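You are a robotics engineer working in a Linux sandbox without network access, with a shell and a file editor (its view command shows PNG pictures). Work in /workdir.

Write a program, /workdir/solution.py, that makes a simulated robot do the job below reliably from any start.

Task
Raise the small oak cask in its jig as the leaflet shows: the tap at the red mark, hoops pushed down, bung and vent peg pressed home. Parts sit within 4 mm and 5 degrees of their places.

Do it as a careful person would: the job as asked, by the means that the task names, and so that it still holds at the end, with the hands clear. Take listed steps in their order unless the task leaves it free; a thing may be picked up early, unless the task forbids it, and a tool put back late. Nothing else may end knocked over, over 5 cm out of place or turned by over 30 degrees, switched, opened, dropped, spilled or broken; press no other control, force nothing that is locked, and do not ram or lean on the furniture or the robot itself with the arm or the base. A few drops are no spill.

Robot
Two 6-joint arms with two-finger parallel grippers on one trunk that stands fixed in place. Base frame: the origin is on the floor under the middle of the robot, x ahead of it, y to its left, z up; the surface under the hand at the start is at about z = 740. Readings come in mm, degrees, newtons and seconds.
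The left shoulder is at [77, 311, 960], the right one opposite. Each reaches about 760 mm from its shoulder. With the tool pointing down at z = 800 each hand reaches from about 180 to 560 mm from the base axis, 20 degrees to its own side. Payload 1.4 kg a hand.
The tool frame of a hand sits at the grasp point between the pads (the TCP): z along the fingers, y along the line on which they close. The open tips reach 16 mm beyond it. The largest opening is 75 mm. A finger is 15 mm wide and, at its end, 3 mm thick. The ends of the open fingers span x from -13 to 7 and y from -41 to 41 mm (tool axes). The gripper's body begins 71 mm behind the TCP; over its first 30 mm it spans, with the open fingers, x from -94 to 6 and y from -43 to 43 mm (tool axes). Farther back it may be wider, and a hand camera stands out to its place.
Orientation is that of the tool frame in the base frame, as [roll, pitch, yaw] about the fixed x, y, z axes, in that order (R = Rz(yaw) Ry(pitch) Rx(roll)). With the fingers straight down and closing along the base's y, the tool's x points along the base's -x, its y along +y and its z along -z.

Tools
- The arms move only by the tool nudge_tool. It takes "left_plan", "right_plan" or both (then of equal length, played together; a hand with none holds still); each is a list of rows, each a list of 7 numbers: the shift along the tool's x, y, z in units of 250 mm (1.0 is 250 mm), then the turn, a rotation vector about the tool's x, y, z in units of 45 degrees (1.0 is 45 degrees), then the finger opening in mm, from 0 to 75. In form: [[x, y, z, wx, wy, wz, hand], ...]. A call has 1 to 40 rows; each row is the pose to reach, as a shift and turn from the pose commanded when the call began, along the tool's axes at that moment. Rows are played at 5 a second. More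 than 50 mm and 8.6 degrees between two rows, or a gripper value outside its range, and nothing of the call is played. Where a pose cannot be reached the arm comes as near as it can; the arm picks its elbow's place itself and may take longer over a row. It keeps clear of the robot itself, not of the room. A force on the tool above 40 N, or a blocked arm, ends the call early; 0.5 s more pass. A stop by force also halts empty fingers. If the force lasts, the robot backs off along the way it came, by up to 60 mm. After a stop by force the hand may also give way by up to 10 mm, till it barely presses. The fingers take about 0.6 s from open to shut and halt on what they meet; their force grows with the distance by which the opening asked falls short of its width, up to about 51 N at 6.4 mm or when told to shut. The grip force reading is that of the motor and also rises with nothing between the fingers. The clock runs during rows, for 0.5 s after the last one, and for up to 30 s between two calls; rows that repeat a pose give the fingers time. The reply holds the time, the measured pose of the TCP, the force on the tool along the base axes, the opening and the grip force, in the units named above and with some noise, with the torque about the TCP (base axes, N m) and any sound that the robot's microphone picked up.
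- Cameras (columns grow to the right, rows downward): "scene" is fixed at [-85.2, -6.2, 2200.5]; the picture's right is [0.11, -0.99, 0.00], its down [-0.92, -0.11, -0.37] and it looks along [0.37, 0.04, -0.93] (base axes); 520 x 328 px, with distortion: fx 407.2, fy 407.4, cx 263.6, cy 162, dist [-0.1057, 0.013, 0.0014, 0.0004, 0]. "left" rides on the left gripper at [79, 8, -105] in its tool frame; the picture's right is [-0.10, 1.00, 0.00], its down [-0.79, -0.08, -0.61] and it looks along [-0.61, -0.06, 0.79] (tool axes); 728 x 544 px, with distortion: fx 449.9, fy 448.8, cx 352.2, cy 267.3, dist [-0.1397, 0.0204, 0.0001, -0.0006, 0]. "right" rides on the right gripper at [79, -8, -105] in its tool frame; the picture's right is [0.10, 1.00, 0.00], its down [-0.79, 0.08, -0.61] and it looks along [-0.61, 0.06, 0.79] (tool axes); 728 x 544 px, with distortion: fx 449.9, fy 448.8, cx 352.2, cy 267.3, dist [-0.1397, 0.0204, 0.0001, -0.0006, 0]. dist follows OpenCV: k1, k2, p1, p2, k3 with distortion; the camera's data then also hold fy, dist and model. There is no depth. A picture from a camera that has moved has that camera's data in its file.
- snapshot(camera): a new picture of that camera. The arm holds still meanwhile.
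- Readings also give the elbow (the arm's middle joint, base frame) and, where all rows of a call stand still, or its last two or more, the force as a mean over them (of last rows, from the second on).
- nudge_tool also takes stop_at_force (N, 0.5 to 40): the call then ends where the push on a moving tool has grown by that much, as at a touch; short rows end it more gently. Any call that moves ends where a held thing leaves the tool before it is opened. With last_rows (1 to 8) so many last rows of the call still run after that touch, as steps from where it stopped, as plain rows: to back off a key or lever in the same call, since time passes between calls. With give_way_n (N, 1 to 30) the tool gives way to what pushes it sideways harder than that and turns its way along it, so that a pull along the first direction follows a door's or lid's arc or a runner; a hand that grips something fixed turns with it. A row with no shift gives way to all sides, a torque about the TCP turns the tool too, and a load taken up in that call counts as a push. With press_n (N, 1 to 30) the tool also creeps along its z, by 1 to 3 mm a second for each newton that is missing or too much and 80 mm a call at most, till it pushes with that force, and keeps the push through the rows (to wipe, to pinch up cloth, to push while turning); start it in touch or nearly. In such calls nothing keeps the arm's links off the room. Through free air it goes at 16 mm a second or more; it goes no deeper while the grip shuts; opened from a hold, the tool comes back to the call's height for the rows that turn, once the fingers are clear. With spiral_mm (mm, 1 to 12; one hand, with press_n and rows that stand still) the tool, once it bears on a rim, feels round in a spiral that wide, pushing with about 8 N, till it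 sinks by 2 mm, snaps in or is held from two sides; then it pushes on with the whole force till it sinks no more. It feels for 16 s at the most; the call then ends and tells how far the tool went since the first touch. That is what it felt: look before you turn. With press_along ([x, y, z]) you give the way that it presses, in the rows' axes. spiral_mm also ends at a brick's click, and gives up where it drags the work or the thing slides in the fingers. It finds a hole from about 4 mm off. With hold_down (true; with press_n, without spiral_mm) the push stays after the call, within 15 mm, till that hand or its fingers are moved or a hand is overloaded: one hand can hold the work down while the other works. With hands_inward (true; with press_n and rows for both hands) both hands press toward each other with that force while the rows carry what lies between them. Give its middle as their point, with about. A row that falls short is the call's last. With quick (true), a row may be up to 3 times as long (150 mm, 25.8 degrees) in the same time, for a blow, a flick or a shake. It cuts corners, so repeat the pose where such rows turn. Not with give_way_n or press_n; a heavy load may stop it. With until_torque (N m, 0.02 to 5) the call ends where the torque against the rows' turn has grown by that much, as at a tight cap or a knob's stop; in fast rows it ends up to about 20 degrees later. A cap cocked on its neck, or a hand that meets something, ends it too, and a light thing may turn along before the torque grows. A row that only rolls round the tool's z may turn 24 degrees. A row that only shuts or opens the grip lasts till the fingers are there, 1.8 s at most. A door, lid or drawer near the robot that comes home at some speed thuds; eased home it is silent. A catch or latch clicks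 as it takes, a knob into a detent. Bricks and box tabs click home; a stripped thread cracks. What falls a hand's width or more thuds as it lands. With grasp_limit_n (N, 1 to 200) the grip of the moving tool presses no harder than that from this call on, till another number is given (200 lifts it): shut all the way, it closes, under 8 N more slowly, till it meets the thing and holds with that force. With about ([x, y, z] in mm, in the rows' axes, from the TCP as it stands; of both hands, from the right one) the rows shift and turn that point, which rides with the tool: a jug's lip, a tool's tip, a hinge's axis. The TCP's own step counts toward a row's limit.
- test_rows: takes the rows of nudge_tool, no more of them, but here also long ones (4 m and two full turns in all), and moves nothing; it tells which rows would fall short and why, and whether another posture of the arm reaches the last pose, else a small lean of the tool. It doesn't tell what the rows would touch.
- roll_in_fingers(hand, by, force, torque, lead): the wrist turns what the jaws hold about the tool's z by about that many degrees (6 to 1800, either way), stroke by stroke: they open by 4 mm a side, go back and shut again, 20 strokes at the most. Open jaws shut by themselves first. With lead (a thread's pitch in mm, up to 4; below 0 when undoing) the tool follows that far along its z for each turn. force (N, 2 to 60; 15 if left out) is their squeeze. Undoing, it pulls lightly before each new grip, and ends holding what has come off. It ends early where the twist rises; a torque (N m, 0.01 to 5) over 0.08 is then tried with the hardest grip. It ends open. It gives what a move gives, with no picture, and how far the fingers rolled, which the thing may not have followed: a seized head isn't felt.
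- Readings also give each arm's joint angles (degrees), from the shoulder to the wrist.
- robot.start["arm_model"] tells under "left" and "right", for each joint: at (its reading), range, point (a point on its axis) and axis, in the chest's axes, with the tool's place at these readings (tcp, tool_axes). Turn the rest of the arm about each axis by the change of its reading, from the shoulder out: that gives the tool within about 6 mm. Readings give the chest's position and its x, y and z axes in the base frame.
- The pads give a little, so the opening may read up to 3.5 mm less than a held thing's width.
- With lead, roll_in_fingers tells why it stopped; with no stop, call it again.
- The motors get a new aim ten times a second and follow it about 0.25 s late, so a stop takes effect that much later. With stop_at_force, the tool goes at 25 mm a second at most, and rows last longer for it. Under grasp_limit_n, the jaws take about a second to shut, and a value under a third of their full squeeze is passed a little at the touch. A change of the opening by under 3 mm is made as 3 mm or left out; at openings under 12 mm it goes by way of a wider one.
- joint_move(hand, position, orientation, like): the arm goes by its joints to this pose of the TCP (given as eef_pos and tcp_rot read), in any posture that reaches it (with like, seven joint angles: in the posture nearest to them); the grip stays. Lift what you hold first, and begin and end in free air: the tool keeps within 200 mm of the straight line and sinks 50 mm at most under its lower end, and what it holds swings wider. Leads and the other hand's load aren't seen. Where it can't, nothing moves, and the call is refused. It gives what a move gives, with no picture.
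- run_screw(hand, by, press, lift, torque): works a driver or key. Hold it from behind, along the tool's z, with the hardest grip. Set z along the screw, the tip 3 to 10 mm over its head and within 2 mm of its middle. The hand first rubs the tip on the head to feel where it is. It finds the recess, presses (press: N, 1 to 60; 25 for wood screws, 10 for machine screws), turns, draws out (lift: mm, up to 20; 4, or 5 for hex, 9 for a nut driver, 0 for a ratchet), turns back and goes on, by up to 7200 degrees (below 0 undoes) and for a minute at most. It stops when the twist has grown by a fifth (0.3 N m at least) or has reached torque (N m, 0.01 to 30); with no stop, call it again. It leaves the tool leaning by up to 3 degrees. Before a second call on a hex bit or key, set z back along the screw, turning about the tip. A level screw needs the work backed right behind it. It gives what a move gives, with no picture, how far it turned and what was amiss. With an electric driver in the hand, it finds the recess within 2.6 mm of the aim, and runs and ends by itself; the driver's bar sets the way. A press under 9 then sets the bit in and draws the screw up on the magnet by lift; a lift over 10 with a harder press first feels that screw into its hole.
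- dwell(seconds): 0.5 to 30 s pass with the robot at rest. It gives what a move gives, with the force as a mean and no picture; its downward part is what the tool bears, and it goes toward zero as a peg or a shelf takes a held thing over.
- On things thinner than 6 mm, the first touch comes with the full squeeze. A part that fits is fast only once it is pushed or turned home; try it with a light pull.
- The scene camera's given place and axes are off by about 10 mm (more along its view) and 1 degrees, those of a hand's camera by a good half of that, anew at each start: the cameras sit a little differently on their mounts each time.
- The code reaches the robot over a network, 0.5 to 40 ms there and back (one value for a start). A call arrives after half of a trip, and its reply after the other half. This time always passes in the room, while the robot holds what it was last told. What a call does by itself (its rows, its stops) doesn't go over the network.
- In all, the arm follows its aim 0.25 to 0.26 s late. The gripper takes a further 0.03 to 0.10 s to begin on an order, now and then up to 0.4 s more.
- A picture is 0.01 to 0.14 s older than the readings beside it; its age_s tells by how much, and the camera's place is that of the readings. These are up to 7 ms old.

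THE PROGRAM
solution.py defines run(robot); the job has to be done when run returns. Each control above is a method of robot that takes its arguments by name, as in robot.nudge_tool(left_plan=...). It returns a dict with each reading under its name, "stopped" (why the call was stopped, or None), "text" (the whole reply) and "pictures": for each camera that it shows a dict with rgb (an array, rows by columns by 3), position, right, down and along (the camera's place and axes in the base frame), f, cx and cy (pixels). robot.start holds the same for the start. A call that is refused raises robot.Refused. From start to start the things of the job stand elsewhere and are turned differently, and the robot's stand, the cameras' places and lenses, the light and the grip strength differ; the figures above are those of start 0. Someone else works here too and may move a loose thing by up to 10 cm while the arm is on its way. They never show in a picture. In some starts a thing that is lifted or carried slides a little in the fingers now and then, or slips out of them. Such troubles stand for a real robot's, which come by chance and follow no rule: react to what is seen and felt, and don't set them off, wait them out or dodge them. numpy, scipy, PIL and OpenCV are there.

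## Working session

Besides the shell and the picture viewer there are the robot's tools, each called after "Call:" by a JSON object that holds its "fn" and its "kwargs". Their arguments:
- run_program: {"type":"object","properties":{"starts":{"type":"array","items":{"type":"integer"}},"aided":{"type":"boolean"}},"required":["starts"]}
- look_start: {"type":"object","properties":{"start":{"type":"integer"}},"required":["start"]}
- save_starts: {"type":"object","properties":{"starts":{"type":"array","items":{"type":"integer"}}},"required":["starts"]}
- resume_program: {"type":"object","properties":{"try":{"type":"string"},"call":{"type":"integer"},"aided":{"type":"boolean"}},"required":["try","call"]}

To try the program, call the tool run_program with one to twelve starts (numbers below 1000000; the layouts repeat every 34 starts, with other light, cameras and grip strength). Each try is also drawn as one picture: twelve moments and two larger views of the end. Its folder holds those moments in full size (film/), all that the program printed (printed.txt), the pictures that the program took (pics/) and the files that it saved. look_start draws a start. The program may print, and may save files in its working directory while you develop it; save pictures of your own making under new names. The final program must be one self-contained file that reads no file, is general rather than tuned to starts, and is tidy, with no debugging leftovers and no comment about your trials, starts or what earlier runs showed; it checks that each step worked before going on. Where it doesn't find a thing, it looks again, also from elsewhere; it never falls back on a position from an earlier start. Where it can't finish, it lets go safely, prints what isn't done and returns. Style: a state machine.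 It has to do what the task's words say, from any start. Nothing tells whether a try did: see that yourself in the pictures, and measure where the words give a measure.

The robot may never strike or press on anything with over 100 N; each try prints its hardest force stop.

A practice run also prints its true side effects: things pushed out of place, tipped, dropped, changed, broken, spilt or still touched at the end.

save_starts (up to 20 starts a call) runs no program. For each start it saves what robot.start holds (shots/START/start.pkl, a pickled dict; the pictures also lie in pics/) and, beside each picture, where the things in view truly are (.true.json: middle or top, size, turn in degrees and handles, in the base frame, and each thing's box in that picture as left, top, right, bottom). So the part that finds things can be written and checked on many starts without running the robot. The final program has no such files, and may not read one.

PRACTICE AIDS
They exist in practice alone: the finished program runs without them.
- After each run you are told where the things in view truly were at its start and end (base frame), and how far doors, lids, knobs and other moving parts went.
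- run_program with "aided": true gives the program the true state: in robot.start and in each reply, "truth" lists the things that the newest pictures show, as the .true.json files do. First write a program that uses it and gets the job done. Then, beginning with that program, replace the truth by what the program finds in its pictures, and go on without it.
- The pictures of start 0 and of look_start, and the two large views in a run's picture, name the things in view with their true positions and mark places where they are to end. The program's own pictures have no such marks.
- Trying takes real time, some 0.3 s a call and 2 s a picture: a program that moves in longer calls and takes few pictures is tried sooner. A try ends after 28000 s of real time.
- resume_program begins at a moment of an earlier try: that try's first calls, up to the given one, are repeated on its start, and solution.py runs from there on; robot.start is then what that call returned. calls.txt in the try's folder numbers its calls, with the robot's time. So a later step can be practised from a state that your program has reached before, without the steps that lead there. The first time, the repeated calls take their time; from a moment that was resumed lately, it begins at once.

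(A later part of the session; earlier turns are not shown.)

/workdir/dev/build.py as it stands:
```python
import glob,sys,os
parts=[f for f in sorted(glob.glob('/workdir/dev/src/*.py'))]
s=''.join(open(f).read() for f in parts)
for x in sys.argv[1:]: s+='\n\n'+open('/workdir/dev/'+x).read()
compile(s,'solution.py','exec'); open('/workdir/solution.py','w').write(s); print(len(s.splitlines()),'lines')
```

```bash
cd /workdir/dev; cat src/80_handle.py src/85_steps.py
```

```text
# ---------------------------------------------------------------- handling

IN_HAND = np.array([1.3, 1.2, 1.3, 0.5, 1.5, 0.5])
SLIDING = np.array([True, False, True, False, True, False])
STANDING = np.array([0.5, 1.2, 0.4, 0.5, 1.6, 0.8])


def footing(cell):
    """The jig and what lies at the foot of the cask, as marks for the cameras."""
    return [body for body in cell.group(cell.bodies["jig"]) if body.pose[2, 3] < TABLE + 40 and body not in cell.staves()]


def offset(target, body, point=(0, 0, 0)):
    """How far a point of a body is from where a target pose has it, in the target's axes."""
    return apply(inv(target) @ body.pose, point) - point


def loose_camera(view, middle, doubt, riders=()):
    return Loose(view, doubt * np.array([1, 1, 0.6, 0.16, 0.16, 0.16]), inv(view.pose) @ shift(*middle), riders)


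def align(cell, view, anchors, middle, doubt=3.0):
    """Corrects the pose of a fresh view, and of its arm near a point, against things whose places are known."""
    arm = cell.arms[view.hand]
    if anchors:
        loose = loose_camera(view, middle, doubt, [arm.held] if arm.held else [])
        if not any(seen(result, 0.55) for result in fit([view], anchors, cell.scene, [loose], [loose]).values()):
            loose.set(np.zeros(6))
    arm.local = view.pose @ inv(arm.calibration.tool(view.q) @ arm.calibration.mount())
    return view


def locate(cell, views, anchors, body, sigma, pivot=np.eye(4), doubt=3.0, wider=3.0):
    """Fits a body to fresh views, which are aligned with the anchors. Returns how well it fits; None if it is not seen.

    A poor fit is tried again with a wider sigma. If it stays poor, the body keeps its pose.
    """
    middle, anchors = body.centre(), [anchor for anchor in anchors if anchor is not body]
    for view in views:
        align(cell, view, anchors, middle, doubt)
    trials = [(0.45, None, {thing: thing.pose for thing in (body, *views)})]
    for freedom, handicap in ((1.0, 0.0), (wider, 0.07)):
        loose = Loose(body, np.multiply(freedom, sigma), pivot)
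        cameras = [loose_camera(view, middle, doubt) for view in views if anchors]
        result = fit(views, [*anchors, body], cell.scene, [loose, *cameras], [loose])[body]
        trials.append((result.overall - handicap, result, {thing: thing.pose for thing in (body, *views)}))
        for thing, at in trials[0][2].items():
            thing.pose = at
        if result.overall > 0.8:
            break
    _, result, poses = max(trials, key=lambda trial: trial[0])
    for thing, at in poses.items():
        thing.pose = at
    for view in views:
        align(cell, view, [], middle)
    for arm in cell.arms.values():
        if arm.held is body:
            arm.take(body)
        arm.carry()
    return result


def sight_held(cell, arm, eyes, anchors, doubt=1.0):
    """Corrects where an arm's load is, from the cameras of some arms.

    A load can slide far only in the plane of the pads, and the other arm's camera alone tells little else.
    """
    sigma = doubt * IN_HAND * np.where(SLIDING | (arm in eyes), 1, 0.3)
    views = [cell.look(eye) for eye in eyes]
    return locate(cell, views, anchors, arm.held, sigma, inv(arm.grip) @ shift(0, 0, 10), wider=1 + 2 * SLIDING)


def go(cell, arm, posture, opening=None):
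    """Travels to a posture; the other arm is parked first if it is in the way."""
    other = cell.other(arm)
    arm.local = np.eye(4)
    if not other.held and apart(arm.spheres(posture[None]), other.spheres(other.q))[0] < 45:
        cell.park(other)
    try:
        arm.travel(posture, opening)
    except NoWay:
        cell.park(other)
        arm.travel(posture, opening)


def watch(cell, arm, points, skip=(), planned=(), along=np.zeros(3), elevation=(15, 60)):
    """Brings an arm's camera to where it sees the points, clear of the postures planned for the other arm.

    A line of sight that follows the given direction is preferred. If there is no such place, the arm is parked.
    Returns whether it watches.
    """
    other, middle = cell.other(arm), points.mean(0)
    arm.local = np.eye(4)
    for distance in ((180, 300), (280, 430)):
        options = np.r_[[arm.q], cell.viewpoints(arm, middle, distance, elevation, 12000, 170)]
        for posture in planned:
            options = options[apart(arm.spheres(options), other.spheres(posture)) > 45] if len(options) else options
        if not len(options):
            continue
        gaps, shown = arm.gaps(options), cell.visible(arm, options, points, skip).mean(1)
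        sight = (arm.tool(options) @ arm.calibration.mount())[:, :3, 3] - middle
        merit = 8 * shown - norm(sight) / 100 - norm((options - arm.q) * arm.LEVER) / 700
        merit += 0.4 * (options == arm.q).all(1) + np.minimum(gaps, 40) / 30 + np.abs(unit(sight[:, :2]) @ along[:2])
        rise = np.degrees(np.arcsin(unit(sight)[:, 2]))
        able = (gaps > 18) & (shown > 0.2) & (rise > elevation[0] - 5) & (rise < elevation[1] + 5)
        for posture in options[able][np.argsort(-merit[able])[:3]]:
            with suppress(NoWay):
                if (posture != arm.q).any():
                    arm.travel(posture, 75)
                return True
    cell.park(arm)
    return False


def reach_for(cell, move):
    """Brings the open fingers round a part, looking at it twice on the way."""
    arm, body, pinch = move.arm, move.body, move.pinch
    in_jig = body.stand is cell.bodies["jig"]
    anchors = footing(cell) if in_jig else cell.group(body.stand)
    go(cell, arm, arm.calibration.solve(raised(body.pose @ move.grasp, pinch.lift))[0], pinch.opening)
    for height, doubt in ((pinch.depth + 5, 4.0), (0, 1.5)):
        if body.shape in (STAVE, TAP_STAVE) and anchors:
            sigma, pivot = np.array([1, 1, 0.3, 0.5, 0.7, 1]) * (1 + in_jig * doubt / 4), shift(*FOOT)
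        elif anchors:
            sigma, pivot = [1.5, 1.5, 0.5, 0.6, 0.6, 1], np.eye(4)
        else:
            sigma, pivot = doubt * np.array([1, 1, 0.6, 0.16, 0.16, 0.5]), shift(*apply(move.grasp, [0, 0, 10]))
        if not locate(cell, [cell.look(arm)], anchors, body, sigma, pivot, doubt):
            raise Trouble(f"the {body.name} is not where it was")
        arm.settle(raised(body.pose @ move.grasp, height), 1.5 + height / 8, (0, 0, 12), 2 if height else 3)


def grasp(cell, move):
    """Closes the fingers on a part and makes sure that they have it."""
    arm, body, pinch, hold = move.arm, move.body, move.pinch, move.hold
    reach_for(cell, move)
    arm.shut(pinch.width, squeeze=pinch.squeeze)
    if pinch is BY_FACES and not 6 < arm.width < 9.2:
        hold = raised(hold, 3.5 * np.sign(arm.width - 8))
        arm.set_opening(pinch.opening)
        arm.settle(body.pose @ hold, 1.5, (0, 0, 12), 2)
        arm.shut(pinch.width)
    if not 0.55 * pinch.width - 0.3 < arm.width < pinch.width + 4:
        let_go(arm, pinch)
        raise Trouble(f"the fingers have missed the {body.name}")
    body.pose, body.stand = arm.tool() @ inv(hold), None
    arm.take(body)


def pick(cell, move):
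    """Takes a part, from where it sits or from the other hand, and lifts it clear."""
    arm, giver, body = move.arm, cell.other(move.arm), move.body
    slot = slot_of(cell, body)
    away = move.pinch.lift * UP if slot is None else body.pose[:3, :3] @ way_in(cell, slot)
    grasp(cell, move)
    if giver.held is body:
        giver.take(None)
        giver.set_opening(65)
        giver.slide(giver.tool() @ shift(0, 0, -35))
    arm.ease(raised(arm.tool(), 24), fade=0)
    arm.slide(raised(arm.tool(), away - 24 * UP))


def bring(cell, move, targets):
    """Carries the held part to above the best of its targets, and returns that one."""
    arm, pinch = move.arm, move.pinch
    for hold in (inv(arm.grip), move.hold):
        index = cheapest(arm, arm.held, pinch, hold[None], np.zeros(1), targets)[2]
        if index is not None:
            go(cell, arm, arm.calibration.solve(raised(targets[index], pinch.lift) @ hold)[0])
            return targets[index]
    raise Trouble(f"the {arm.held.name} cannot be set down as it is held")


def within_reach(arm, targets, point):
    """The least tip of the held part about one of its points that lets the arm reach all the targets."""
    a, b = grid(*[np.arange(-4, 4.1, 0.5)] * 2)
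    tips = shift(*point) @ turn(0, a) @ turn(1, b) @ shift(*-point)
    room = arm.solve(targets[:, None] @ tips @ inv(arm.grip))[1].min(0)
    return tips[np.argmax(np.minimum(room, 5) - 0.7 * np.hypot(a, b))]


def steer(arm, target, point=(0, 0, 0), within=1.0, tries=3):
    """Moves the held part through free air to a pose, with most care for one of its points."""
    arm.settle(target @ inv(arm.grip), within, apply(arm.grip, point), tries)


def bear(arm, target, force, point=(0, 0, 0), fade=2, tremor=1.5):
    """Moves the held part to a pose while one of its points pushes with a force (N, in the pose's axes)."""
    arm.ease(target @ inv(arm.grip), 2.0, target[:3, :3] @ force, apply(arm.grip, point), fade, tremor)


def stir(arm, target, radius, down):
    """Rubs the held part round a pose under a light push, so that it finds its hole."""
    spiral = ring(radius, 0, 12)[np.arange(13) % 12] * np.interp(range(13), [0, 2, 8, 12], [0.3, 1, 1, 0])[:, None]
    arm.ease(target @ shift(*spiral.T) @ inv(arm.grip), 4.0, -down * UP, arm.grip[:3, 3], 2, 1.5)


def let_go(arm, pinch):
    """Opens the fingers a little and lifts them off."""
    arm.take(None)
    arm.ease(arm.tool(), fade=4, tremor=1.2)
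    arm.set_opening(pinch.width + RELEASE)
    arm.ease(raised(arm.tool(), pinch.depth + 4), fade=0, tremor=1.5)
    arm.slide(raised(arm.tool(), pinch.lift - pinch.depth - 4))


def back_off(arm):
    """Frees a hand that may be in touch with something: empty fingers open a little, and the hand rises."""
    if not arm.held and arm.opening < 1:
        arm.set_opening(arm.width + RELEASE)
    if arm.gaps(arm.q[None], skip=[arm.cell.other(arm)])[0] < 10:
        with suppress(Trouble):
            arm.slide(raised(arm.tool(), 25))


FINGERTIP = np.array([(x, y, 15.8) for x in (-3.9, 6.3) for y in (-1.6, 1.6)])


def poke(cell, body, spot, ways, force, flank=0.0):
    """Brings the closed fingertips down to a spot, and from there along some ways while they push on a body.

    It is the fingers' flank so high above their tips that keeps to the line. Returns whether an arm can do so.
    """
    toward, lean, roll = grid(np.arange(0, 360, 30), np.arange(5, 66, 10), np.arange(0, 360, 30))
    turns = turn(2, toward) @ turn(1, lean) @ turn(2, roll) @ DOWN
    tips = FINGERTIP[(apply(turns, FINGERTIP) @ (unit(force) - 0.3 * UP)).argmax(1)]
    tools = shift(*(spot - flank * turns[:, :3, 2] / turns[:, 2:3, 2] * [1, 1, 0]).T) @ turns @ shift(*-tips.T)
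    costs = [rate(arm, tools, 0, 30) + rate(arm, raised(tools, ways[-1]), 0, 0, [body], 0.5) for arm in cell.arms.values()]
    costs = np.array(costs) + (lean / 35) ** 2 - 2 * turns[:, :3, 2] @ unit(force)
    if np.isinf(costs).all():
        return False
    which, best = np.unravel_index(costs.argmin(), costs.shape)
    arm, tool = cell.arms[HANDS[which]], tools[best]
    go(cell, arm, arm.calibration.solve(raised(tool, 30))[0], 0)
    align(cell, cell.look(arm), cell.group(body.stand) or [body], spot, 2.0)
    arm.settle(tool, 2.0, tips[best], 2)
    for way in ways:
        arm.ease(raised(tool, way), 3.0, force, tips[best], 3, 1.6)
    relieved = raised(tool, ways[-1] - unit(force) * (ways[-1] @ unit(force)))
    arm.ease(relieved, 5.0, fade=0)
    arm.slide(raised(relieved, 30))
    return True


# ---------------------------------------------------------------- putting parts in place

RIM = 165.0
SEATS = {"first iron hoop": 15.0, "bottom": 29.0, "copper hoop": 106.8, "second iron hoop": 145.0,
         "head": 153.0, "bung": 161.0, "peg": 176.0}
ENTRIES = {**SEATS, "copper hoop": RIM, "second iron hoop": RIM, "head": RIM, "bung": 174.0, "peg": 189.0}


def entries(cell, body):
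    """The poses in which a part other than a stave may meet the jig or the cask."""
    return cell.bodies["jig"].pose @ shift(0, 0, ENTRIES[body.name]) @ (turn(2, [90, -90]) if body.shape is BOTTOM else AROUND)


def is_home(cell, body):
    """Whether a part is where it belongs in the end."""
    if body.name not in SEATS:
        foot = norm(apply(cell.bodies["jig"].pose @ SLOTS, [FOOT])[:, 0] - apply(body.pose, FOOT))
        return foot.min() < 3.5 and tilt(body.pose) < 7
    errors = untwist(inv(raised(entries(cell, body), SEATS[body.name] - ENTRIES[body.name])) @ body.pose)
    error = errors[np.abs(errors[:, 5]).argmin()]
    return norm(error[:3]) < 3.5 and (norm(error[3:]) < 4.5 or body.shape is not BOTTOM and tilt(body.pose) < 6)


def lay_in_jig(cell, move):
    """Sets the held hoop or bottom down in the jig."""
    arm, body, anchors = move.arm, move.body, footing(cell)
    if body.shape is BOTTOM:
        sight_held(cell, arm, [arm], [], 2.5)
    target = bring(cell, move, entries(cell, body))
    for _ in range(3):
        for height, doubt in ((17, 2.5), (12, 1.0)):
            sight_held(cell, arm, [arm], anchors, doubt)
            steer(arm, raised(target, height), within=height / 12)
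        bear(arm, raised(target, -1), -2.5 * UP, fade=6, tremor=1.8)
        if offset(target, body)[2] < 3:
            break
        arm.ease(raised(arm.tool(), 17))
    let_go(arm, move.pinch)
    body.pose = target
    if not locate(cell, [cell.look(arm)], anchors, body, [1, 1, 0.3, 0.3, 0.3, 1.5 * (body.shape is BOTTOM)]) or not is_home(cell, body):
        raise Trouble(f"the {body.name} is not seen to lie as it should")
    body.pose = target @ twist(untwist(inv(target) @ body.pose) * [1, 1, 0, 0, 0, 1] * (body.shape is BOTTOM))


def feel_for_groove(arm, seat, tip, free_side):
    """Puts the held stave's foot on the hoop, slides it inward until it drops, and lets it down along the hoop.

    The touch on the hoop tells the seat's height better than sight does. Returns the foot's offset and the seat as felt.
    """
    def foot():
        return offset(seat, arm.held, FOOT)

    def push(x, y, z, outward, down, fade=2):
        bear(arm, seat @ shift(x, y * free_side, z) @ tip, [outward, 0, -down], FOOT, fade)

    push(6, 0, 19, 0, 1.2)
    touch = foot()[2]
    if abs(touch - 20.7) > 2 and touch > 11:
        push(6, 0, touch - 3, 0, 1.2)
        if foot()[2] > touch - 1.5:
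            seat = raised(seat, foot()[2] - 20.5)
    for side, inward, down in ((0, 0.5, 1.6), (1.5, 0.9, 1.6), (1.5, 0.3, 3), (3.5, 1.4, 1.6), (3, 0.3, 3), (-2, 1.4, 2), (-1.5, 0.3, 4)):
        if foot()[2] > 17.5 and foot()[0] > -8:
            push(0, side, 19.5, -inward, down)
    for side, outward, down in ((0, 0.1, 1), (1.5, 0.6, 2.5), (-1.5, -0.3, 4), (0, 0, 7)):
        before = np.inf
        while (down == 1 or foot()[2] > 2.8) and foot()[0] < 3.5 + 20 * (down == 1) and foot()[2] < min(18.5, before - 1.5):
            before = foot()[2]
            push(0.3, side, max(before - 4, 0), outward, down, 1)
    return foot(), seat


def stand_in_slot(cell, move):
    """Sets the held stave in its slot, while the other arm watches. Returns whether it is clearly seen to stand there."""
    arm, other, stave, jig, anchors = move.arm, cell.other(move.arm), move.body, cell.bodies["jig"], footing(cell)
    seat, way = jig.pose @ SLOTS[move.slot], way_in(cell, move.slot)
    stations = seat @ shift(*np.array([way * [1.5, 1.5, 1], way, [6, 0, 27], [0, 0, 0]]).T)
    planned, room = arm.calibration.solve(stations @ within_reach(arm, stations[1:], FOOT) @ inv(arm.grip))
    first = 0 if room[0] > 8 and arm.gaps(planned[:1], skip=[other])[0] > 6 else 1
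    go(cell, arm, planned[first])
    marks = np.r_[apply(stave.pose, [(62, y, z) for y in (-17, 17) for z in (0, 5, 60, 135)]),
                  apply(seat, [(66, y, 22) for y in (-25, 0, 25)]), apply(jig.pose, ring(100, 14, 4, 45))]
    eyes = [other] * watch(cell, other, marks, [stave], planned[first:], 1.5 * arm.tool()[:3, 1]) + [arm]
    sight_held(cell, arm, eyes, anchors, 1.3)
    aim = seat
    for attempt in range(5):
        tip = within_reach(arm, stations[2:], FOOT)
        for x in (15, 6, 6, 6) if way[0] > 12 and attempt == 0 else (6, 6, 6):
            steer(arm, aim @ shift(x, 0, 27) @ tip, FOOT, 1.8, 2)
            sight_held(cell, arm, eyes if attempt else eyes[:1], anchors, 0.6)
            if (np.abs(offset(aim, stave, FOOT)[:2] - [6, 0]) < [3, 2]).all():
                break
        foot, felt = feel_for_groove(arm, aim, tip, (np.sign(way[1]) or 1) * (-1) ** (attempt // 2))
        if foot[2] < 3.5:
            break
        arm.ease(np.array([raised(stave.pose, 29 - foot[2]), felt @ shift(8, 0, 29) @ tip]) @ inv(arm.grip), fade=0)
        outside, inside = foot[2] < 11 and foot[0] > 2, foot[2] > 17 and foot[0] < 3
        aim = aim @ shift(5 * int(inside) - 6 * int(outside), 0, 0)
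    else:
        arm.ease(stations[1] @ tip @ inv(arm.grip), fade=0)
        raise Trouble(f"the {stave.name} has not gone into the groove")
    if abs(foot[1]) > 1.5:
        bear(arm, felt @ shift(0, -0.5 * foot[1], foot[2]) @ tip, [0, 0, -0.9], FOOT, 4)
    let_go(arm, move.pinch)
    stave.pose = seat
    return seen(locate(cell, [cell.look(eyes[0])], anchors, stave, STANDING, shift(*FOOT)))
```

```bash
cd /workdir/dev; cat src/87_top.py; cat dbg.py job.py; cat t33.py
```

```text
# ---------------------------------------------------------------- the top of the cask

def leaning(cell, slots, angles):
    return cell.bodies["jig"].pose @ SLOTS[slots] @ shift(*FOOT) @ turn(1, angles) @ shift(*-FOOT)


def view_cask(cell, marks, elevation):
    """A picture of some points of the cask (jig frame), by the nearest free arm that can take it; aligned with the jig."""
    jig = cell.bodies["jig"]
    for arm in sorted(cell.arms.values(), key=lambda arm: norm(arm.tool()[:2, 3] - jig.pose[:2, 3])):
        if not arm.held and watch(cell, arm, apply(jig.pose, np.r_[marks, ring(110, 14, 4, 45)]), elevation=elevation):
            return align(cell, cell.look(arm), footing(cell), apply(jig.pose, marks.mean(0)))
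    raise Trouble("no camera can get a view of the cask")


def rim_lines(cell, view):
    """For each slot, the outward lean at which the bright line of a stave's rim shows best, and how clearly it does."""
    angles, (a, r) = np.arange(-2, 8, 0.2), grid(np.radians(np.linspace(-13, 13, 7)), [58.8, 54.3, 63.8])
    rims = apply(leaning(cell, np.arange(10)[:, None], angles), np.c_[r * np.cos(a), r * np.sin(a), 150 + 0 * r])
    pixels, shown = view.shows(rims.reshape(-1, len(r), 3))
    light, shown = [each.reshape(10, len(angles), 7, 3) for each in (sample(view.light()[1], pixels).mean(-1), shown)]
    ridge = np.sort((light[..., 0] - light[..., 1:].max(-1)) * shown.all(-1), -1)[..., -4]
    return np.maximum(angles[ridge.argmax(1)], 0), ridge.max(1)


def measure_leans(cell):
    """Gives the staves in the jig the leans that their rims show. Returns those whose rims are not to be seen."""
    unseen = {slot_of(cell, stave): stave for stave in cell.staves() if stave.stand is cell.bodies["jig"]}
    for elevation in ((45, 85), (65, 88), (30, 48)):
        if unseen:
            with suppress(Trouble):
                marks = apply(SLOTS[list(unseen)], ring(72, 152, 24)[[-1, 1]]).reshape(-1, 3)
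                leans, clarity = rim_lines(cell, view_cask(cell, marks, elevation))
                for slot in set(np.flatnonzero(clarity > 0.2)) & set(unseen):
                    unseen.pop(slot).pose = leaning(cell, slot, leans[slot])
    return list(unseen.values())


def crown(cell):
    """What stands at the top of the cask, as marks for the cameras."""
    marks = [body for body in cell.group(cell.bodies["jig"]) if body.pose[2, 3] > TABLE + 100]
    return marks if cell.bodies["head"] in marks else marks + cell.staves()


def hover(cell, move, anchors):
    """Lines the held part up just above where it enters the cask. Returns that pose, and the arms that watch."""
    arm, body, other = move.arm, move.body, cell.other(move.arm)
    target = bring(cell, move, entries(cell, body))
    marks = apply(target, np.r_[ring(body.shape.half[0] + 2, 1, 8), ring(body.shape.half[0] + 2, 12, 8)])
    planned = [arm.q, arm.calibration.solve(raised(target, -10) @ inv(arm.grip))[0]]
    eyes = [other] * watch(cell, other, marks, [body], planned, arm.tool()[:3, 1], (25, 65)) + [arm]
    sight_held(cell, arm, eyes, anchors, 2.0)
    steer(arm, raised(target, 13), within=2.0, tries=2)
    if not sight_held(cell, arm, eyes, anchors, 0.8):
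        raise Trouble(f"the {body.name} is not seen in the fingers")
    return target, eyes


def work_in(arm, target, azimuth, steps):
    """Takes the held part through steps that shift and tip it toward an azimuth.

    A step gives the shift, the height, the tip that lowers that side, and the forces toward that side and down;
    without forces it goes through free air. Returns the height that the part has got to.
    """
    side = turn(2, azimuth - heading(target[:, 0]))
    for out, z, tip, *forces in steps:
        at = target @ side @ shift(out, 0, z) @ turn(1, tip) @ inv(side)
        if forces:
            bear(arm, at, forces[0] * side[:3, 0] - forces[1] * UP)
        else:
            steer(arm, at, within=max(z / 2, 2.5), tries=2)
    return offset(target, arm.held)[2]


def lift_off(cell, arm, target, eyes, anchors):
    """Takes the held part back up after it has failed to go in, and looks at it anew."""
    work_in(arm, target, 0, [(0, max(offset(target, arm.held)[2], -8), 0), (0, 13, 0)])
    sight_held(cell, arm, eyes, anchors)


def hoop_heights(cell, view, hoop):
    """Heights above the jig of a hoop's lower edge along the side that faces a camera, where its colour shows."""
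    jig, radius = cell.bodies["jig"].pose, hoop.shape.half[0]
    heights = SEATS[hoop.name] + np.arange(-12, 66 if hoop.shape is COPPER else 30, 0.5)
    a, z = grid(np.radians(heading(apply(inv(jig), view.pose[:3, 3])) + np.linspace(-48, 48, 25)), heights)
    pixels, shown = view.shows(apply(jig, np.c_[radius * np.cos(a), radius * np.sin(a), z]).reshape(25, -1, 3))
    contrast = (TONES[hoop.shape.tubes[0][4]] - TONES[KIND["oak"]]) * [0, 1, 1]
    metal = sample(view.light()[1], pixels) @ TO_TONES @ contrast / (contrast @ contrast)
    step = ndimage.convolve1d(metal, np.repeat([0.1, -0.1], 10), mode="nearest") * ndimage.minimum_filter1d(shown, 21)
    step = step.reshape(5, 5, -1).mean(1)
    return heights[step.argmax(1)][step.max(1) > 0.3]


def check_hoop(cell, hoop):
    """Makes sure by sight that a hoop is down on its seat."""
    hoop.pose = cell.bodies["jig"].pose @ shift(0, 0, SEATS[hoop.name])
    for elevation in ((15, 40), (45, 60)):
        heights = hoop_heights(cell, view_cask(cell, ring(75, SEATS[hoop.name] + 8, 12), elevation), hoop)
        if len(heights) > 1 and abs(np.median(heights) - SEATS[hoop.name]) < 3.5:
            return
    raise Trouble(f"the {hoop.name} is not seen on its seat")


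def check_seated(cell, body, eyes, anchors):
    """Makes sure by sight that the head, the bung or the peg is home."""
    seat = body.pose = cell.bodies["jig"].pose @ shift(0, 0, SEATS[body.name])
    if not seen(locate(cell, [cell.look(eye) for eye in eyes], anchors, body, [1, 1, 2, 1, 1, 0.01]), 0.5) or not is_home(cell, body):
        raise Trouble(f"the {body.name} is not seen on its seat")
    body.pose = seat


def fit_copper_hoop(cell, move):
    """Hooks the hoop over the staves that lean out, draws it across the others and works it down."""
    arm, hoop, jig, anchors = move.arm, move.body, cell.bodies["jig"], footing(cell)
    target, eyes = hover(cell, move, anchors)
    azimuth, hooked, drawn = plan_hooking(cell)
    work_in(arm, raised(target, hooked), azimuth, [(0, 13, 8), (0, 1, 8)])
    over = work_in(arm, raised(target, drawn), azimuth, [(-1.5, 0, 8, 0, 0), (-1.5, -6, 2.5, 0, 0.2), (-1.5, -15, 0, 0, 0.3)]) < -6.5
    if over:
        work_in(arm, target, heading(target[:3, 3] - arm.tool()[:3, 3]), [(-3, -21, -2, 0, 0.3), (-2, -27, -6, 0, 0.5)])
        sight_held(cell, arm, eyes[:1], anchors)
    if not over or apply(inv(target) @ hoop.pose, ring(68, 0, 24))[:, 2].min() > -25:
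        lift_off(cell, arm, target, eyes, anchors)
        raise Trouble("the copper hoop has not gone over the staves")
    let_go(arm, move.pinch)
    for stave in cell.staves():
        stave.pose = jig.pose @ SLOTS[slot_of(cell, stave)]
    check_hoop(cell, hoop)


def fit_top_hoop(cell, move):
    """Hooks the hoop over the rim across from the fingers, and pushes it down."""
    arm, anchors = move.arm, crown(cell)
    target, eyes = hover(cell, move, anchors)
    across = heading(target[:3, 3] - arm.tool()[:3, 3])
    steps = [(5, 13, 5), (5, 1.5, 5), (0, -0.5, 5, -0.6, 0.1), (0, -4, 1.5, -0.5, 0.7), (0, -8, 0, 0, 0.7)]
    for aside in (0, 60, -60):
        if work_in(arm, target, across + aside, steps) < -4.5:
            break
        lift_off(cell, arm, target, eyes, anchors)
    else:
        raise Trouble("the top hoop has not gone over the rim")
    let_go(arm, move.pinch)
    check_hoop(cell, move.body)


def set_head(cell, move):
    """Dips one edge of the head inside the rim, slides it up to the staves and presses it down level."""
    arm, anchors = move.arm, crown(cell)
    target, eyes = hover(cell, move, anchors)
    near = heading(arm.kinematics.base - target[:3, 3])
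    steps = [(-5, 10, 5), (-5, 0, 5, 0, 0.2), (0, -2, 5, 0.7, 0.2), (0, -4, 1.5, 0.6, 0.8), (0, -12, 0, 0, 1.5)]
    for aside in (0, 120, -120):
        if work_in(arm, target, near + aside, steps) < -4.5:
            break
        lift_off(cell, arm, target, eyes, anchors)
    else:
        raise Trouble("the head has not gone inside the rim")
    work_in(arm, target, 0, [(0, -12, 0, 0, 3), (0, -12, 0, 0, 0.5)])
    let_go(arm, move.pinch)
    check_seated(cell, move.body, eyes, anchors)


def in_hole(cell, body):
    """Whether a body is the bung or the peg and stands in its hole, pressed home or not."""
    if body.shape not in (BUNG, PEG):
        return False
    error = offset(cell.bodies["jig"].pose @ shift(0, 0, SEATS[body.name]), body)
    return norm(error[:2]) < 6 and -6 < error[2] < 11 and tilt(body.pose) < 15


def insert_plug(cell, move):
    """Feels the bung or the peg into its hole. One that was picked up lying is let go, to be taken anew from above."""
    arm, plug, anchors = move.arm, move.body, crown(cell)
    target, eyes = hover(cell, move, anchors)
    for _ in range(4):
        steer(arm, raised(target, 5))
        sight_held(cell, arm, eyes, anchors, 0.5)
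        steer(arm, raised(target, 4))
        bear(arm, raised(target, -2), -0.8 * UP)
        for radius in (2.5, 5):
            if offset(target, plug)[2] > -2.5:
                stir(arm, raised(target, -2), radius, 0.8)
        bear(arm, raised(target, -3), -4 * UP)
        if offset(target, plug)[2] < -4:
            break
        lift_off(cell, arm, target, eyes, anchors)
    else:
        raise Trouble(f"the {plug.name} has not found its hole")
    if move.pinch is not PINCHES[plug.shape]:
        let_go(arm, move.pinch)


def press_home(cell, move):
    """Presses the held bung or peg ever harder, until it is heard to snap in; failing that, looks at how deep it sits."""
    arm, plug = move.arm, move.body
    seat = cell.bodies["jig"].pose @ shift(0, 0, SEATS[plug.name])
    seat = seat @ turn(2, heading((inv(seat) @ plug.pose)[:, 0]))
    arm.shut(move.pinch.width)
    cell.snapped = False
    for force in (15, 24, 31, 37):
        if arm.held and in_hole(cell, plug) and not cell.snapped:
            arm.thrust(raised(seat, 2) @ inv(arm.grip), -force * UP, arm.grip[:3, 3])
    if not cell.snapped and not in_hole(cell, plug):
        raise Trouble(f"the {plug.name} has left its hole under the push")
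    let_go(arm, move.pinch)
    plug.pose = seat
    if not cell.snapped:
        check_seated(cell, plug, [arm], crown(cell))
# ---- practice only
import pickle as _pk, time as _tm, sys as _sys, traceback as _tb
np.set_printoptions(precision=1,suppress=True,linewidth=200)
DBG=SimpleNamespace(snaps=0,calls=0,fits=[],truth={},t0=_tm.time(),clock=0,log=[])
SHAPES={k:v for k,v in list(globals().items()) if isinstance(v,Shape)}
_LOG=open('log.txt','w')
def P(*a):
    print('[%d %ds %ds]'%(DBG.calls,DBG.clock,_tm.process_time()),*[('%.2f'%x if isinstance(x,(float,np.floating)) else x) for x in a],file=_LOG,flush=True)
class Rec:
    def __init__(s,r): s._r=r; s.start=r.start; s.Refused=r.Refused; [p.__setitem__('id','000_'+c) for c,p in (r.start.get('pictures') or {}).items()]; DBG.truth=r.start.get('truth',[])
    def __getattr__(s,n):
        f=getattr(s._r,n)
        def g(**k):
            r=f(**k); DBG.calls+=1; DBG.clock=r.get('clock',DBG.clock)
            for c,p in (r.get('pictures') or {}).items(): p['id']='%03d_%s'%(DBG.calls,c); p['k']=DBG.snaps; DBG.snaps+=1
            if r.get('truth'): DBG.truth=r['truth']
            if r.get('stopped') or any(w in r['text'] for w in ('short','heard')): P('REPLY',n,r.get('stopped'),[l for l in r['text'].split('\n') if 'short' in l or not l.startswith(('left','right','chest','clock','stop'))])
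            if 'clock' in r and 'left_eef_pos' in r: DBG.last=r
            return r
        return g
_vinit=View.__init__
def _vi(s,picture,at,hand=None):
    _vinit(s,picture,at,hand); s.meta={k:v for k,v in picture.items() if k!='rgb'}
View.__init__=_vi
def _sh(sh):
    for k,v in SHAPES.items():
        if v is sh: return k
    return ('raw',sh.planes,sh.kinds,sh.tubes,sh.edges,sh.corners)
_fit=fit
def fit(views,bodies,scene,loose,coarse=()):
    ids={}; B=[]
    def ref(b):
        if b not in ids: ids[b]=len(B); B.append([b,b.pose.copy()])
        return ids[b]
    rec=dict(call=DBG.calls,by=_sys._getframe(1).f_code.co_name,views=[(v.meta,v.pose.copy(),v.hand,[ref(b) for b in scene(v)]) for v in views],bodies=[ref(b) for b in bodies])
    key=lambda t:('v',views.index(t)) if isinstance(t,View) else ('b',ref(t))
    rec['loose']=[([key(t) for t in l.seats if not isinstance(t,View) or t in views],l.sigma,l.frame,l in coarse) for l in loose]
    r=_fit(views,bodies,scene,loose,coarse)
    rec['B']=[(b.name,_sh(b.shape),p,b.pose.copy()) for b,p in B]; rec['after']=[v.pose.copy() for v in views]; rec['res']=[vars(r[b]) for b in bodies]
    DBG.fits.append(rec)
    if rec['by'] not in QUIET: P(' fit#%d'%(len(DBG.fits)-1),rec['by'],[v.meta['id'] for v in views][:3],' '.join('%s %.2f/%.2f/%d'%(b.name,r[b].share,r[b].faint,r[b].count) for b in bodies if r[b].count),*[l.state*l.sigma for l in loose[:4]])
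    return r
QUIET={'sight_fingers','sight_jig','refine'}
def guarded(f):
    def run(robot):
        try: f(Rec(robot))
        except BaseException as e: _tb.print_exc(file=_LOG); _LOG.flush(); print('CRASH',repr(e))
        _pk.dump((DBG.fits,DBG.log,DBG.snaps),open('fits.pkl','wb'))
    return run
import io as _io, glob as _gl
def _glob_ids():
    G={k:v for k,v in globals().items() if isinstance(v,(Shape,Pinch,type)) and not k.startswith('_') and getattr(v,'__module__',None)==Shape.__module__}
    G.update({'PIN%d'%i:p for i,p in enumerate(PINCHES.values())}); G.update({'LIE%d'%i:p[0] for i,p in enumerate(LYING_PINCHES.values()) if i>1}); return G
def ckpt(tag,obj,robot):
    G={id(v):k for k,v in _glob_ids().items()}
    class K(_pk.Pickler):
        def persistent_id(s,o): return 'ROBOT' if o is robot else G.get(id(o))
    f=_io.BytesIO(); K(f).dump(obj)
    key=(round(DBG.last['clock'],1),tuple(np.round(DBG.last['left_eef_pos'],1)),tuple(np.round(DBG.last['right_eef_pos'],1)))
    _pk.dump((key,DBG.calls,f.getvalue()),open('ckpt_%04d.pkl'%DBG.calls,'wb')); P('CKPT',tag)
def restore(robot):
    st=robot.start
    if not st.get('clock'): return None
    G=_glob_ids(); best=None
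    for f in _gl.glob('/workdir/runs/*/ckpt_*.pkl'):
        key,calls,data=_pk.load(open(f,'rb')); d=abs(key[0]-st['clock'])/20+norm(np.subtract(key[1],st['left_eef_pos']))+norm(np.subtract(key[2],st['right_eef_pos']))
        if best is None or d<best[0]: best=(d,f,calls,data)
    class U(_pk.Unpickler):
        def persistent_load(s,k): return robot if k=='ROBOT' else G[k]
    DBG.calls=best[2]; DBG.last=st; P('RESUME',best[1],best[0]); return U(_io.BytesIO(best[3])).load()
def truth(name,near=None):
    T=[t for t in DBG.truth if name in t['name']]
    return T if near is None else min(T,key=lambda t:norm(np.subtract(t['centre'],near)),default=None)
def ut(T): return untwist(T)

def _wrap(name,after):
    f=globals()[name]
    def g(*a,**k):
        r=f(*a,**k); after(r,*a,**k); return r
    globals()[name]=g
_off=offset
def _rel(b):
    c=DBG.cell; J=c.bodies['jig'].pose
    if b.shape in (STAVE,TAP_STAVE):
        k=int(norm(apply(J@SLOTS,[FOOT])[:,0]-apply(b.pose,FOOT)).argmin()); return k,_off(J@SLOTS[k],b,FOOT),ut(inv(J@SLOTS[k])@b.pose)[3:]
    T=inv(J)@b.pose; return T[:3,3],np.degrees(T[:2,2]),round(float(heading(T[:,0])),1)
_wrap('bear',lambda r,arm,target,force,point=(0,0,0),*a,**k: P('  bear',np.array(force,float),'->',*_rel(arm.held),'w',arm.width))
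_wrap('steer',lambda r,arm,target,point=(0,0,0),*a,**k: P('  steer',_off(target,arm.held,point)))
_wrap('locate',lambda r,cell,views,anchors,body,*a,**k: P('  locate',body.name,r and '%.2f/%.2f/%d'%(r.share,r.faint,r.count),*(_rel(body) if norm(body.pose[:2,3]-cell.bodies['jig'].pose[:2,3])<60 else ())))
_wrap('reach_for',lambda r,cell,m: P('  reached',m.body.name,m.arm.hand,'lean %d'%np.degrees(np.arccos(-m.grasp[2,2])).round(),'skew %d'%untwist(m.grasp@inv(m.hold))[5].round(),'err',apply(m.arm.tool(),[0,0,12])-apply(m.body.pose@m.grasp,[0,0,12])))
_wrap('pick',lambda r,cell,m: P('  picked',m.body.name,m.arm.hand,'w',m.arm.width,'q',m.arm.q))
_wrap('watch',lambda r,cell,arm,points,*a,**k: P('  watch from',(arm.tool()@arm.calibration.mount())[:3,3]-points.mean(0)))
_ease=Arm.ease
def _e(s,T,step=4.0,force=None,point=(0,0,0),fade=8,tremor=1.8):
    q0=s.q.copy(); _ease(s,T,step,force,point,fade,tremor)
    DBG.log.append(('ease',DBG.calls,s.hand,q0,s.solve(np.reshape(T,(-1,4,4))[-1])[0],s.q.copy(),s.command.copy(),s.held and s.held.name,force,fade,tremor,s.sag.copy(),s.force.copy()))
Arm.ease=_e
_play=Arm.play
def _p(s,Q):
    A=np.r_[[s.q],Q]; lead=s.lead(Q[-1]).copy(); _play(s,Q); DBG.log.append(('play',s.hand,A[-4:],s.q.copy(),lead,s.held and s.held.name))
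Arm.play=_p
DBG.n=('',)
def tr(*n):
    return ' '.join('%s%s/%s'%(t['name'].split()[0],tuple(int(x) for x in t['centre']),t['tilt']) for t in DBG.truth if any(k in t['name'] for k in n))
def tilts():
    d={int(round(((t['yaw']+90)%360)/36))%10:t['tilt'] for t in DBG.truth if 'stave' in t['name'] and norm(np.subtract(t['centre'][:2],DBG.cell.bodies['jig'].pose[:2,3]))<90}
    return ''.join(str(min(9,int(d[k]))) if k in d else '-' for k in range(10))
def tnear(b):
    t=truth(b.name.split()[-1] if b.name in SEATS else 'stave',b.centre()); return t and (t['name'],(np.array(t['centre'])-b.centre()).round(),t['yaw'],t['tilt'])
_wrap('rim_lines',lambda r,*a:P('  leans',r[0],tilts(),'clarity',(r[1]*10).round()))
_ph=plan_hooking
def plan_hooking(cell):
    r=_ph(cell)
    if _sys._getframe(1).f_code.co_name=='fit_copper_hoop': P('  hooking slot %.1f'%((r[0]-180)%360/36),*r[1:])
    return r
_wrap('hoop_heights',lambda r,cell,v,h:P('  heights',r,tnear(h)))
_wrap('recognise',lambda r,cell,v,b,g:P('  recognise',r,len(v),len(g),b.centre(),'tilt',tilt(b.pose),'z',b.pose[:3,2],'x',b.pose[:3,0],tnear(b)))
_wrap('follow_stand',lambda r,cell,v,b:P('  stand',b.name,b.pose[:2,3],heading(b.pose[:,0])))
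_wrap('lay_down',lambda r,cell,m,*a:P('  laid down',m.body.centre(),tnear(m.body)))
_wrap('shove',lambda r,cell,b:P('  shoved to',b.centre(),tnear(b)))
_sh0=Arm.shut
def _s(s,*a,**k): _sh0(s,*a,**k); P('  shut',s.width)
Arm.shut=_s
_th=Arm.thrust
def _t(s,T,f,p): _th(s,T,f,p); P('  thrust',f[2],s.held and _rel(s.held),s.cell.snapped,s.force)
Arm.thrust=_t
_wrap('work_in',lambda r,arm,*a:P('  work_in',r))
HOOK={}; FIRST='choose'
class Job2(Job):
    def run(s,state):
        while state:
            n=state.__name__; m=s.move
            if n=='choose':
                s.cell.note(s.cell.robot.dwell(seconds=0.5)); ckpt('choose',s,s.cell.robot)
                if m: P('DONE',m.body.name,m.body.stand and m.body.stand.name,tnear(m.body),tilts())
                if 'choose' in HOOK and HOOK['choose'](s): return
            elif n=='fetch': P('STATE fetch',m.body.name,m.arm.hand,'pinch',STAVE_PINCHES.index(m.pinch) if m.pinch in STAVE_PINCHES else '','lean %d'%np.degrees(np.arccos(-m.grasp[2,2])).round(),'from',slot_of(s.cell,m.body),'slot',getattr(m,'slot',''))
            elif n!='place': P('STATE',n)
            try:
                if n in HOOK and n!='choose': HOOK[n](s)
                state=state()
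            except Exception as t:
                s.trouble,s.setbacks=t,s.setbacks+1
                P('TROUBLE',n,s.setbacks,repr(t))
                if not isinstance(t,Trouble): _tb.print_exc(file=_LOG); _LOG.flush()
                state=s.recover if s.setbacks<PATIENCE else s.give_up
        P('END',[p.name for p in s.remaining()] if s.surveyed else 'unsurveyed'); print('END left',len(s.remaining()) if s.surveyed else 'all','clock',DBG.clock)
@guarded
def run(robot):
    job=restore(robot)
    if isinstance(job,Cell):
        cell,job=job,Job2(robot); job.cell=cell; cell.snapped=False; job.surveyed=True; cell.fences=[f for f in cell.fences if f is not getattr(cell,'unseen',0)]
        for b in cell.bodies.values(): b.__dict__.setdefault('stand',None)
    job=job or Job2(robot); DBG.cell=job.cell; job.origins={}
    job.run(getattr(job,FIRST) if job.surveyed else job.survey)
from fake import *
import fake
rng=np.random.default_rng(int(sys.argv[1]))
for trial in range(int(sys.argv[2])):
    i=int(rng.integers(34)); cell=world(i); B=cell.bodies; jig=B['jig']; jig.pose=on_table(490 if jig.pose[0,3]<525 else 540,90)
    B['first iron hoop'].pose=jig.pose@shift(0,0,15); B['bottom'].pose=jig.pose@shift(0,0,29)@turn(2,90); B['bottom'].stand=B['first iron hoop'].stand=jig
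    n=int(rng.integers(0,10))
    for _ in range(n):
        m=StavePlanner(cell).first_move(); m.body.pose=jig.pose@SLOTS[m.slot]; m.body.stand=jig
    m=StavePlanner(cell).first_move(); b=m.body; c=b.centre(); b.stand=None
    while True:
        way=FALLEN[b.shape][rng.choice(4,p=[.4,.4,.1,.1])]
        b.pose=on_table(*(c[:2]+rng.normal(size=2)*90),rng.uniform(0,360))@resting(b.shape,*way)
        if clearance(cell,b,b.pose[None])[0]>3 and b.centre()[0]>230 and -520<b.centre()[1]<640: break
    out=[]; t=time.time(); c=b.centre()
    for step in range(16):
        try: m=StavePlanner(cell).first_move()
        except Trouble as e: out.append('NOPLAN'); break
        if m.lifting:
            L=m.lifting
            if not ready(L):
                s=plan_shift(cell,L)
                if s:
                    k=cheapest(s.arm,b,s.pinch,s.hold[None],np.zeros(1),s.spots)[2]; b.pose=s.spots[k]; out.append('shift'); continue
                out.append('SHOVE'); 
                try: shove(cell,b)
                except Trouble as e: out.append('NOSHOVE'); break
                for a in cell.arms.values(): a.opening=a.width=75; cell.park(a)
                continue
            out.append('%s%s%d=>%s%d>%d(%.1f)'%(L.arm.hand[0],'EB'[L.pinch is BY_BELLY],np.degrees(np.arccos(np.clip(-(b.pose@L.grasp)[2,2],-1,1))).round(),m.arm.hand[0],np.degrees(np.arccos(-m.grasp[2,2])).round(),m.slot,L.cost))
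            b.pose=jig.pose@SLOTS[m.slot]; b.stand=jig; break
        m.body.pose=jig.pose@SLOTS[m.slot]; m.body.stand=jig; out.append('.')
    print(i,n,b.shape is TAP_STAVE,way,c[:2].round(),' '.join(out),round(time.time()-t),flush=True)
```

```bash
cd /workdir/dev; python build.py dbg.py job.py
```

```text
2870 lines
```

Call:
{"fn": "run_program", "kwargs": {"starts": [34,41,47,55], "aided": true}}

```text
start 34: the program ran to its end; ended at 1786 s after 808 calls; force stops 0; side effects: none; picture: runs/048_start34/film.png
truly, at the start (base frame, mm): tap stave middle [304.0, -11.0, 821.0], turned -73.0 degrees; oak stave middle [332.0, -57.0, 821.0], turned -73.0 degrees; oak stave middle [347.0, -106.0, 821.0], turned -73.0 degrees; oak stave middle [361.0, -156.0, 821.0], turned -73.0 degrees; oak stave middle [376.0, -206.0, 821.0], turned -73.0 degrees; oak stave middle [452.0, 502.0, 821.0], turned -110.0 degrees; oak stave middle [434.0, 454.0, 821.0], turned -110.0 degrees; oak stave middle [417.0, 404.0, 821.0], turned -110.0 degrees; oak stave middle [398.0, 356.0, 821.0], turned -110.0 degrees; oak stave middle [379.0, 307.0, 821.0], turned -110.0 degrees; iron hoop middle [601.0, 271.0, 750.0], turned -75.0 degrees; iron hoop middle [625.0, 475.0, 750.0], turned -108.0 degrees; copper hoop middle [702.0, -276.0, 748.0], turned -114.0 degrees; cask bottom middle [641.0, 84.0, 751.0], turned -83.0 degrees; cask head middle [581.0, -72.0, 750.0], turned -94.0 degrees; rubber bung middle [505.0, -397.0, 761.0], turned -121.0 degrees
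truly, at the end (base frame, mm): tap stave middle [414.0, 90.0, 830.0], turned -91.0 degrees; oak stave middle [439.0, 53.0, 830.0], turned -54.0 degrees; oak stave middle [510.0, 31.0, 830.0], turned 21.0 degrees; oak stave middle [469.0, 31.0, 830.0], turned -19.0 degrees; oak stave middle [540.0, 54.0, 830.0], turned 56.0 degrees; oak stave middle [508.0, 148.0, 830.0], turned 162.0 degrees; oak stave middle [551.0, 90.0, 830.0], turned 91.0 degrees; oak stave middle [539.0, 126.0, 830.0], turned 127.0 degrees; oak stave middle [439.0, 126.0, 830.0], turned -127.0 degrees; oak stave middle [470.0, 148.0, 830.0], turned -162.0 degrees; iron hoop middle [490.0, 90.0, 765.0], turned -100.0 degrees; iron hoop middle [489.0, 89.0, 895.0], turned -149.0 degrees; copper hoop middle [489.0, 89.0, 855.0], turned -121.0 degrees; cask bottom middle [490.0, 90.0, 780.0], turned -90.0 degrees; cask head middle [488.0, 88.0, 903.0], turned -65.0 degrees; rubber bung middle [488.0, 88.0, 915.0], turned -49.0 degrees
END left 0 clock 1786.1

start 41: the program ran to its end; ended at 2608 s after 1197 calls; force stops 0; side effects: none; picture: runs/048_start41/film.png
truly, at the start (base frame, mm): tap stave middle [382.0, -99.0, 821.0], turned -109.0 degrees; oak stave middle [378.0, -152.0, 821.0], turned -109.0 degrees; oak stave middle [362.0, -202.0, 821.0], turned -109.0 degrees; oak stave middle [345.0, -251.0, 821.0], turned -109.0 degrees; oak stave middle [329.0, -300.0, 821.0], turned -109.0 degrees; oak stave middle [436.0, 429.0, 821.0], turned -92.0 degrees; oak stave middle [433.0, 377.0, 821.0], turned -92.0 degrees; oak stave middle [432.0, 325.0, 821.0], turned -92.0 degrees; oak stave middle [429.0, 273.0, 821.0], turned -92.0 degrees; oak stave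 middle [427.0, 221.0, 821.0], turned -92.0 degrees; iron hoop middle [594.0, 295.0, 750.0], turned -104.0 degrees; iron hoop middle [680.0, 494.0, 750.0], turned -74.0 degrees; copper hoop middle [678.0, -308.0, 748.0], turned -65.0 degrees; cask bottom middle [639.0, 74.0, 751.0], turned -105.0 degrees; cask head middle [604.0, -117.0, 750.0], turned -88.0 degrees; rubber bung middle [472.0, -407.0, 761.0], turned -113.0 degrees
truly, at the end (base frame, mm): tap stave middle [414.0, 92.0, 830.0], turned -93.0 degrees; oak stave middle [508.0, 31.0, 830.0], turned 18.0 degrees; oak stave middle [440.0, 127.0, 830.0], turned -127.0 degrees; oak stave middle [551.0, 90.0, 830.0], turned 90.0 degrees; oak stave middle [539.0, 54.0, 830.0], turned 54.0 degrees; oak stave middle [509.0, 149.0, 830.0], turned 161.0 degrees; oak stave middle [539.0, 126.0, 830.0], turned 126.0 degrees; oak stave middle [471.0, 149.0, 830.0], turned -163.0 degrees; oak stave middle [439.0, 55.0, 830.0], turned -53.0 degrees; oak stave middle [470.0, 32.0, 830.0], turned -17.0 degrees; iron hoop middle [489.0, 90.0, 765.0], turned -125.0 degrees; iron hoop middle [488.0, 90.0, 895.0], turned -124.0 degrees; copper hoop middle [489.0, 90.0, 855.0], turned -75.0 degrees; cask bottom middle [490.0, 90.0, 780.0], turned -90.0 degrees; cask head middle [490.0, 84.0, 846.0], turned 23.0 degrees; rubber bung middle [493.0, 73.0, 846.0], turned 18.0 degrees
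Giving up: the fingertips cannot get at the peg. Not in place: peg.
END left 1 clock 2608.2

start 47: the program ran to its end; ended at 1819 s after 887 calls; force stops 0; side effects: none; picture: runs/048_start47/film.png
truly, at the start (base frame, mm): tap stave middle [313.0, -14.0, 821.0], turned -68.0 degrees; oak stave middle [345.0, -57.0, 821.0], turned -68.0 degrees; oak stave middle [364.0, -105.0, 821.0], turned -68.0 degrees; oak stave middle [384.0, -153.0, 821.0], turned -68.0 degrees; oak stave middle [403.0, -202.0, 821.0], turned -68.0 degrees; oak stave middle [315.0, 477.0, 821.0], turned -64.0 degrees; oak stave middle [338.0, 430.0, 821.0], turned -64.0 degrees; oak stave middle [362.0, 384.0, 821.0], turned -64.0 degrees; oak stave middle [383.0, 337.0, 821.0], turned -64.0 degrees; oak stave middle [406.0, 290.0, 821.0], turned -64.0 degrees; iron hoop middle [629.0, 256.0, 750.0], turned -89.0 degrees; iron hoop middle [597.0, 479.0, 750.0], turned -82.0 degrees; copper hoop middle [611.0, -272.0, 748.0], turned -105.0 degrees; cask bottom middle [638.0, 22.0, 751.0], turned -95.0 degrees; cask head middle [620.0, -110.0, 750.0], turned -90.0 degrees; rubber bung middle [388.0, -300.0, 761.0], turned -111.0 degrees
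truly, at the end (base frame, mm): tap stave middle [414.0, 90.0, 830.0], turned -90.0 degrees; oak stave middle [439.0, 54.0, 830.0], turned -54.0 degrees; oak stave middle [471.0, 31.0, 830.0], turned -17.0 degrees; oak stave middle [509.0, 32.0, 830.0], turned 19.0 degrees; oak stave middle [540.0, 54.0, 830.0], turned 55.0 degrees; oak stave middle [551.0, 91.0, 830.0], turned 90.0 degrees; oak stave middle [539.0, 127.0, 830.0], turned 127.0 degrees; oak stave middle [507.0, 149.0, 830.0], turned 163.0 degrees; oak stave middle [470.0, 148.0, 830.0], turned -162.0 degrees; oak stave middle [439.0, 126.0, 830.0], turned -125.0 degrees; iron hoop middle [490.0, 90.0, 765.0], turned -114.0 degrees; iron hoop middle [489.0, 90.0, 895.0], turned -101.0 degrees; copper hoop middle [489.0, 90.0, 855.0], turned -101.0 degrees; cask head middle [489.0, 89.0, 903.0], turned -65.0 degrees; rubber bung middle [489.0, 89.0, 915.0], turned -130.0 degrees; vent peg middle [488.0, 88.0, 935.0], turned -99.0 degrees
END left 0 clock 1819.4

start 55: the program ran to its end; ended at 2643 s after 1187 calls; force stops 0; side effects: none; picture: runs/048_start55/film.png
truly, at the start (base frame, mm): tap stave middle [438.0, -30.0, 821.0], turned -101.0 degrees; oak stave middle [442.0, -84.0, 821.0], turned -101.0 degrees; oak stave middle [432.0, -135.0, 821.0], turned -101.0 degrees; oak stave middle [422.0, -186.0, 821.0], turned -101.0 degrees; oak stave middle [412.0, -237.0, 821.0], turned -101.0 degrees; oak stave middle [471.0, 480.0, 821.0], turned -105.0 degrees; oak stave middle [457.0, 429.0, 821.0], turned -105.0 degrees; oak stave middle [445.0, 379.0, 821.0], turned -105.0 degrees; oak stave middle [430.0, 329.0, 821.0], turned -105.0 degrees; oak stave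 middle [417.0, 279.0, 821.0], turned -105.0 degrees; iron hoop middle [641.0, 329.0, 750.0], turned -54.0 degrees; iron hoop middle [659.0, 551.0, 750.0], turned -95.0 degrees; copper hoop middle [655.0, -221.0, 748.0], turned -88.0 degrees; cask bottom middle [704.0, 79.0, 751.0], turned -100.0 degrees; cask head middle [617.0, -67.0, 750.0], turned -84.0 degrees; rubber bung middle [428.0, -350.0, 761.0], turned -70.0 degrees
truly, at the end (base frame, mm): tap stave middle [462.0, 141.0, 829.0], turned -91.0 degrees; oak stave middle [604.0, 141.0, 830.0], turned 90.0 degrees; oak stave middle [593.0, 103.0, 830.0], turned 55.0 degrees; oak stave middle [561.0, 78.0, 830.0], turned 19.0 degrees; oak stave middle [314.0, -162.0, 821.0], turned -130.0 degrees; oak stave middle [520.0, 198.0, 830.0], turned -162.0 degrees; oak stave middle [589.0, 176.0, 830.0], turned 126.0 degrees; oak stave middle [490.0, 176.0, 830.0], turned -126.0 degrees; oak stave middle [559.0, 200.0, 830.0], turned 162.0 degrees; oak stave middle [487.0, 100.0, 830.0], turned -53.0 degrees; iron hoop middle [540.0, 140.0, 765.0], turned -102.0 degrees; iron hoop middle [659.0, 551.0, 750.0], turned -95.0 degrees; copper hoop middle [655.0, -221.0, 748.0], turned -88.0 degrees; cask bottom middle [540.0, 140.0, 780.0], turned -90.0 degrees; cask head middle [617.0, -67.0, 750.0], turned -84.0 degrees; rubber bung middle [428.0, -350.0, 761.0], turned -70.0 degrees
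Giving up: the second rack stave 4 cannot be found. Not in place: second rack stave 4, copper hoop, second iron hoop, head, bung, peg.
END left 6 clock 2643.1
```

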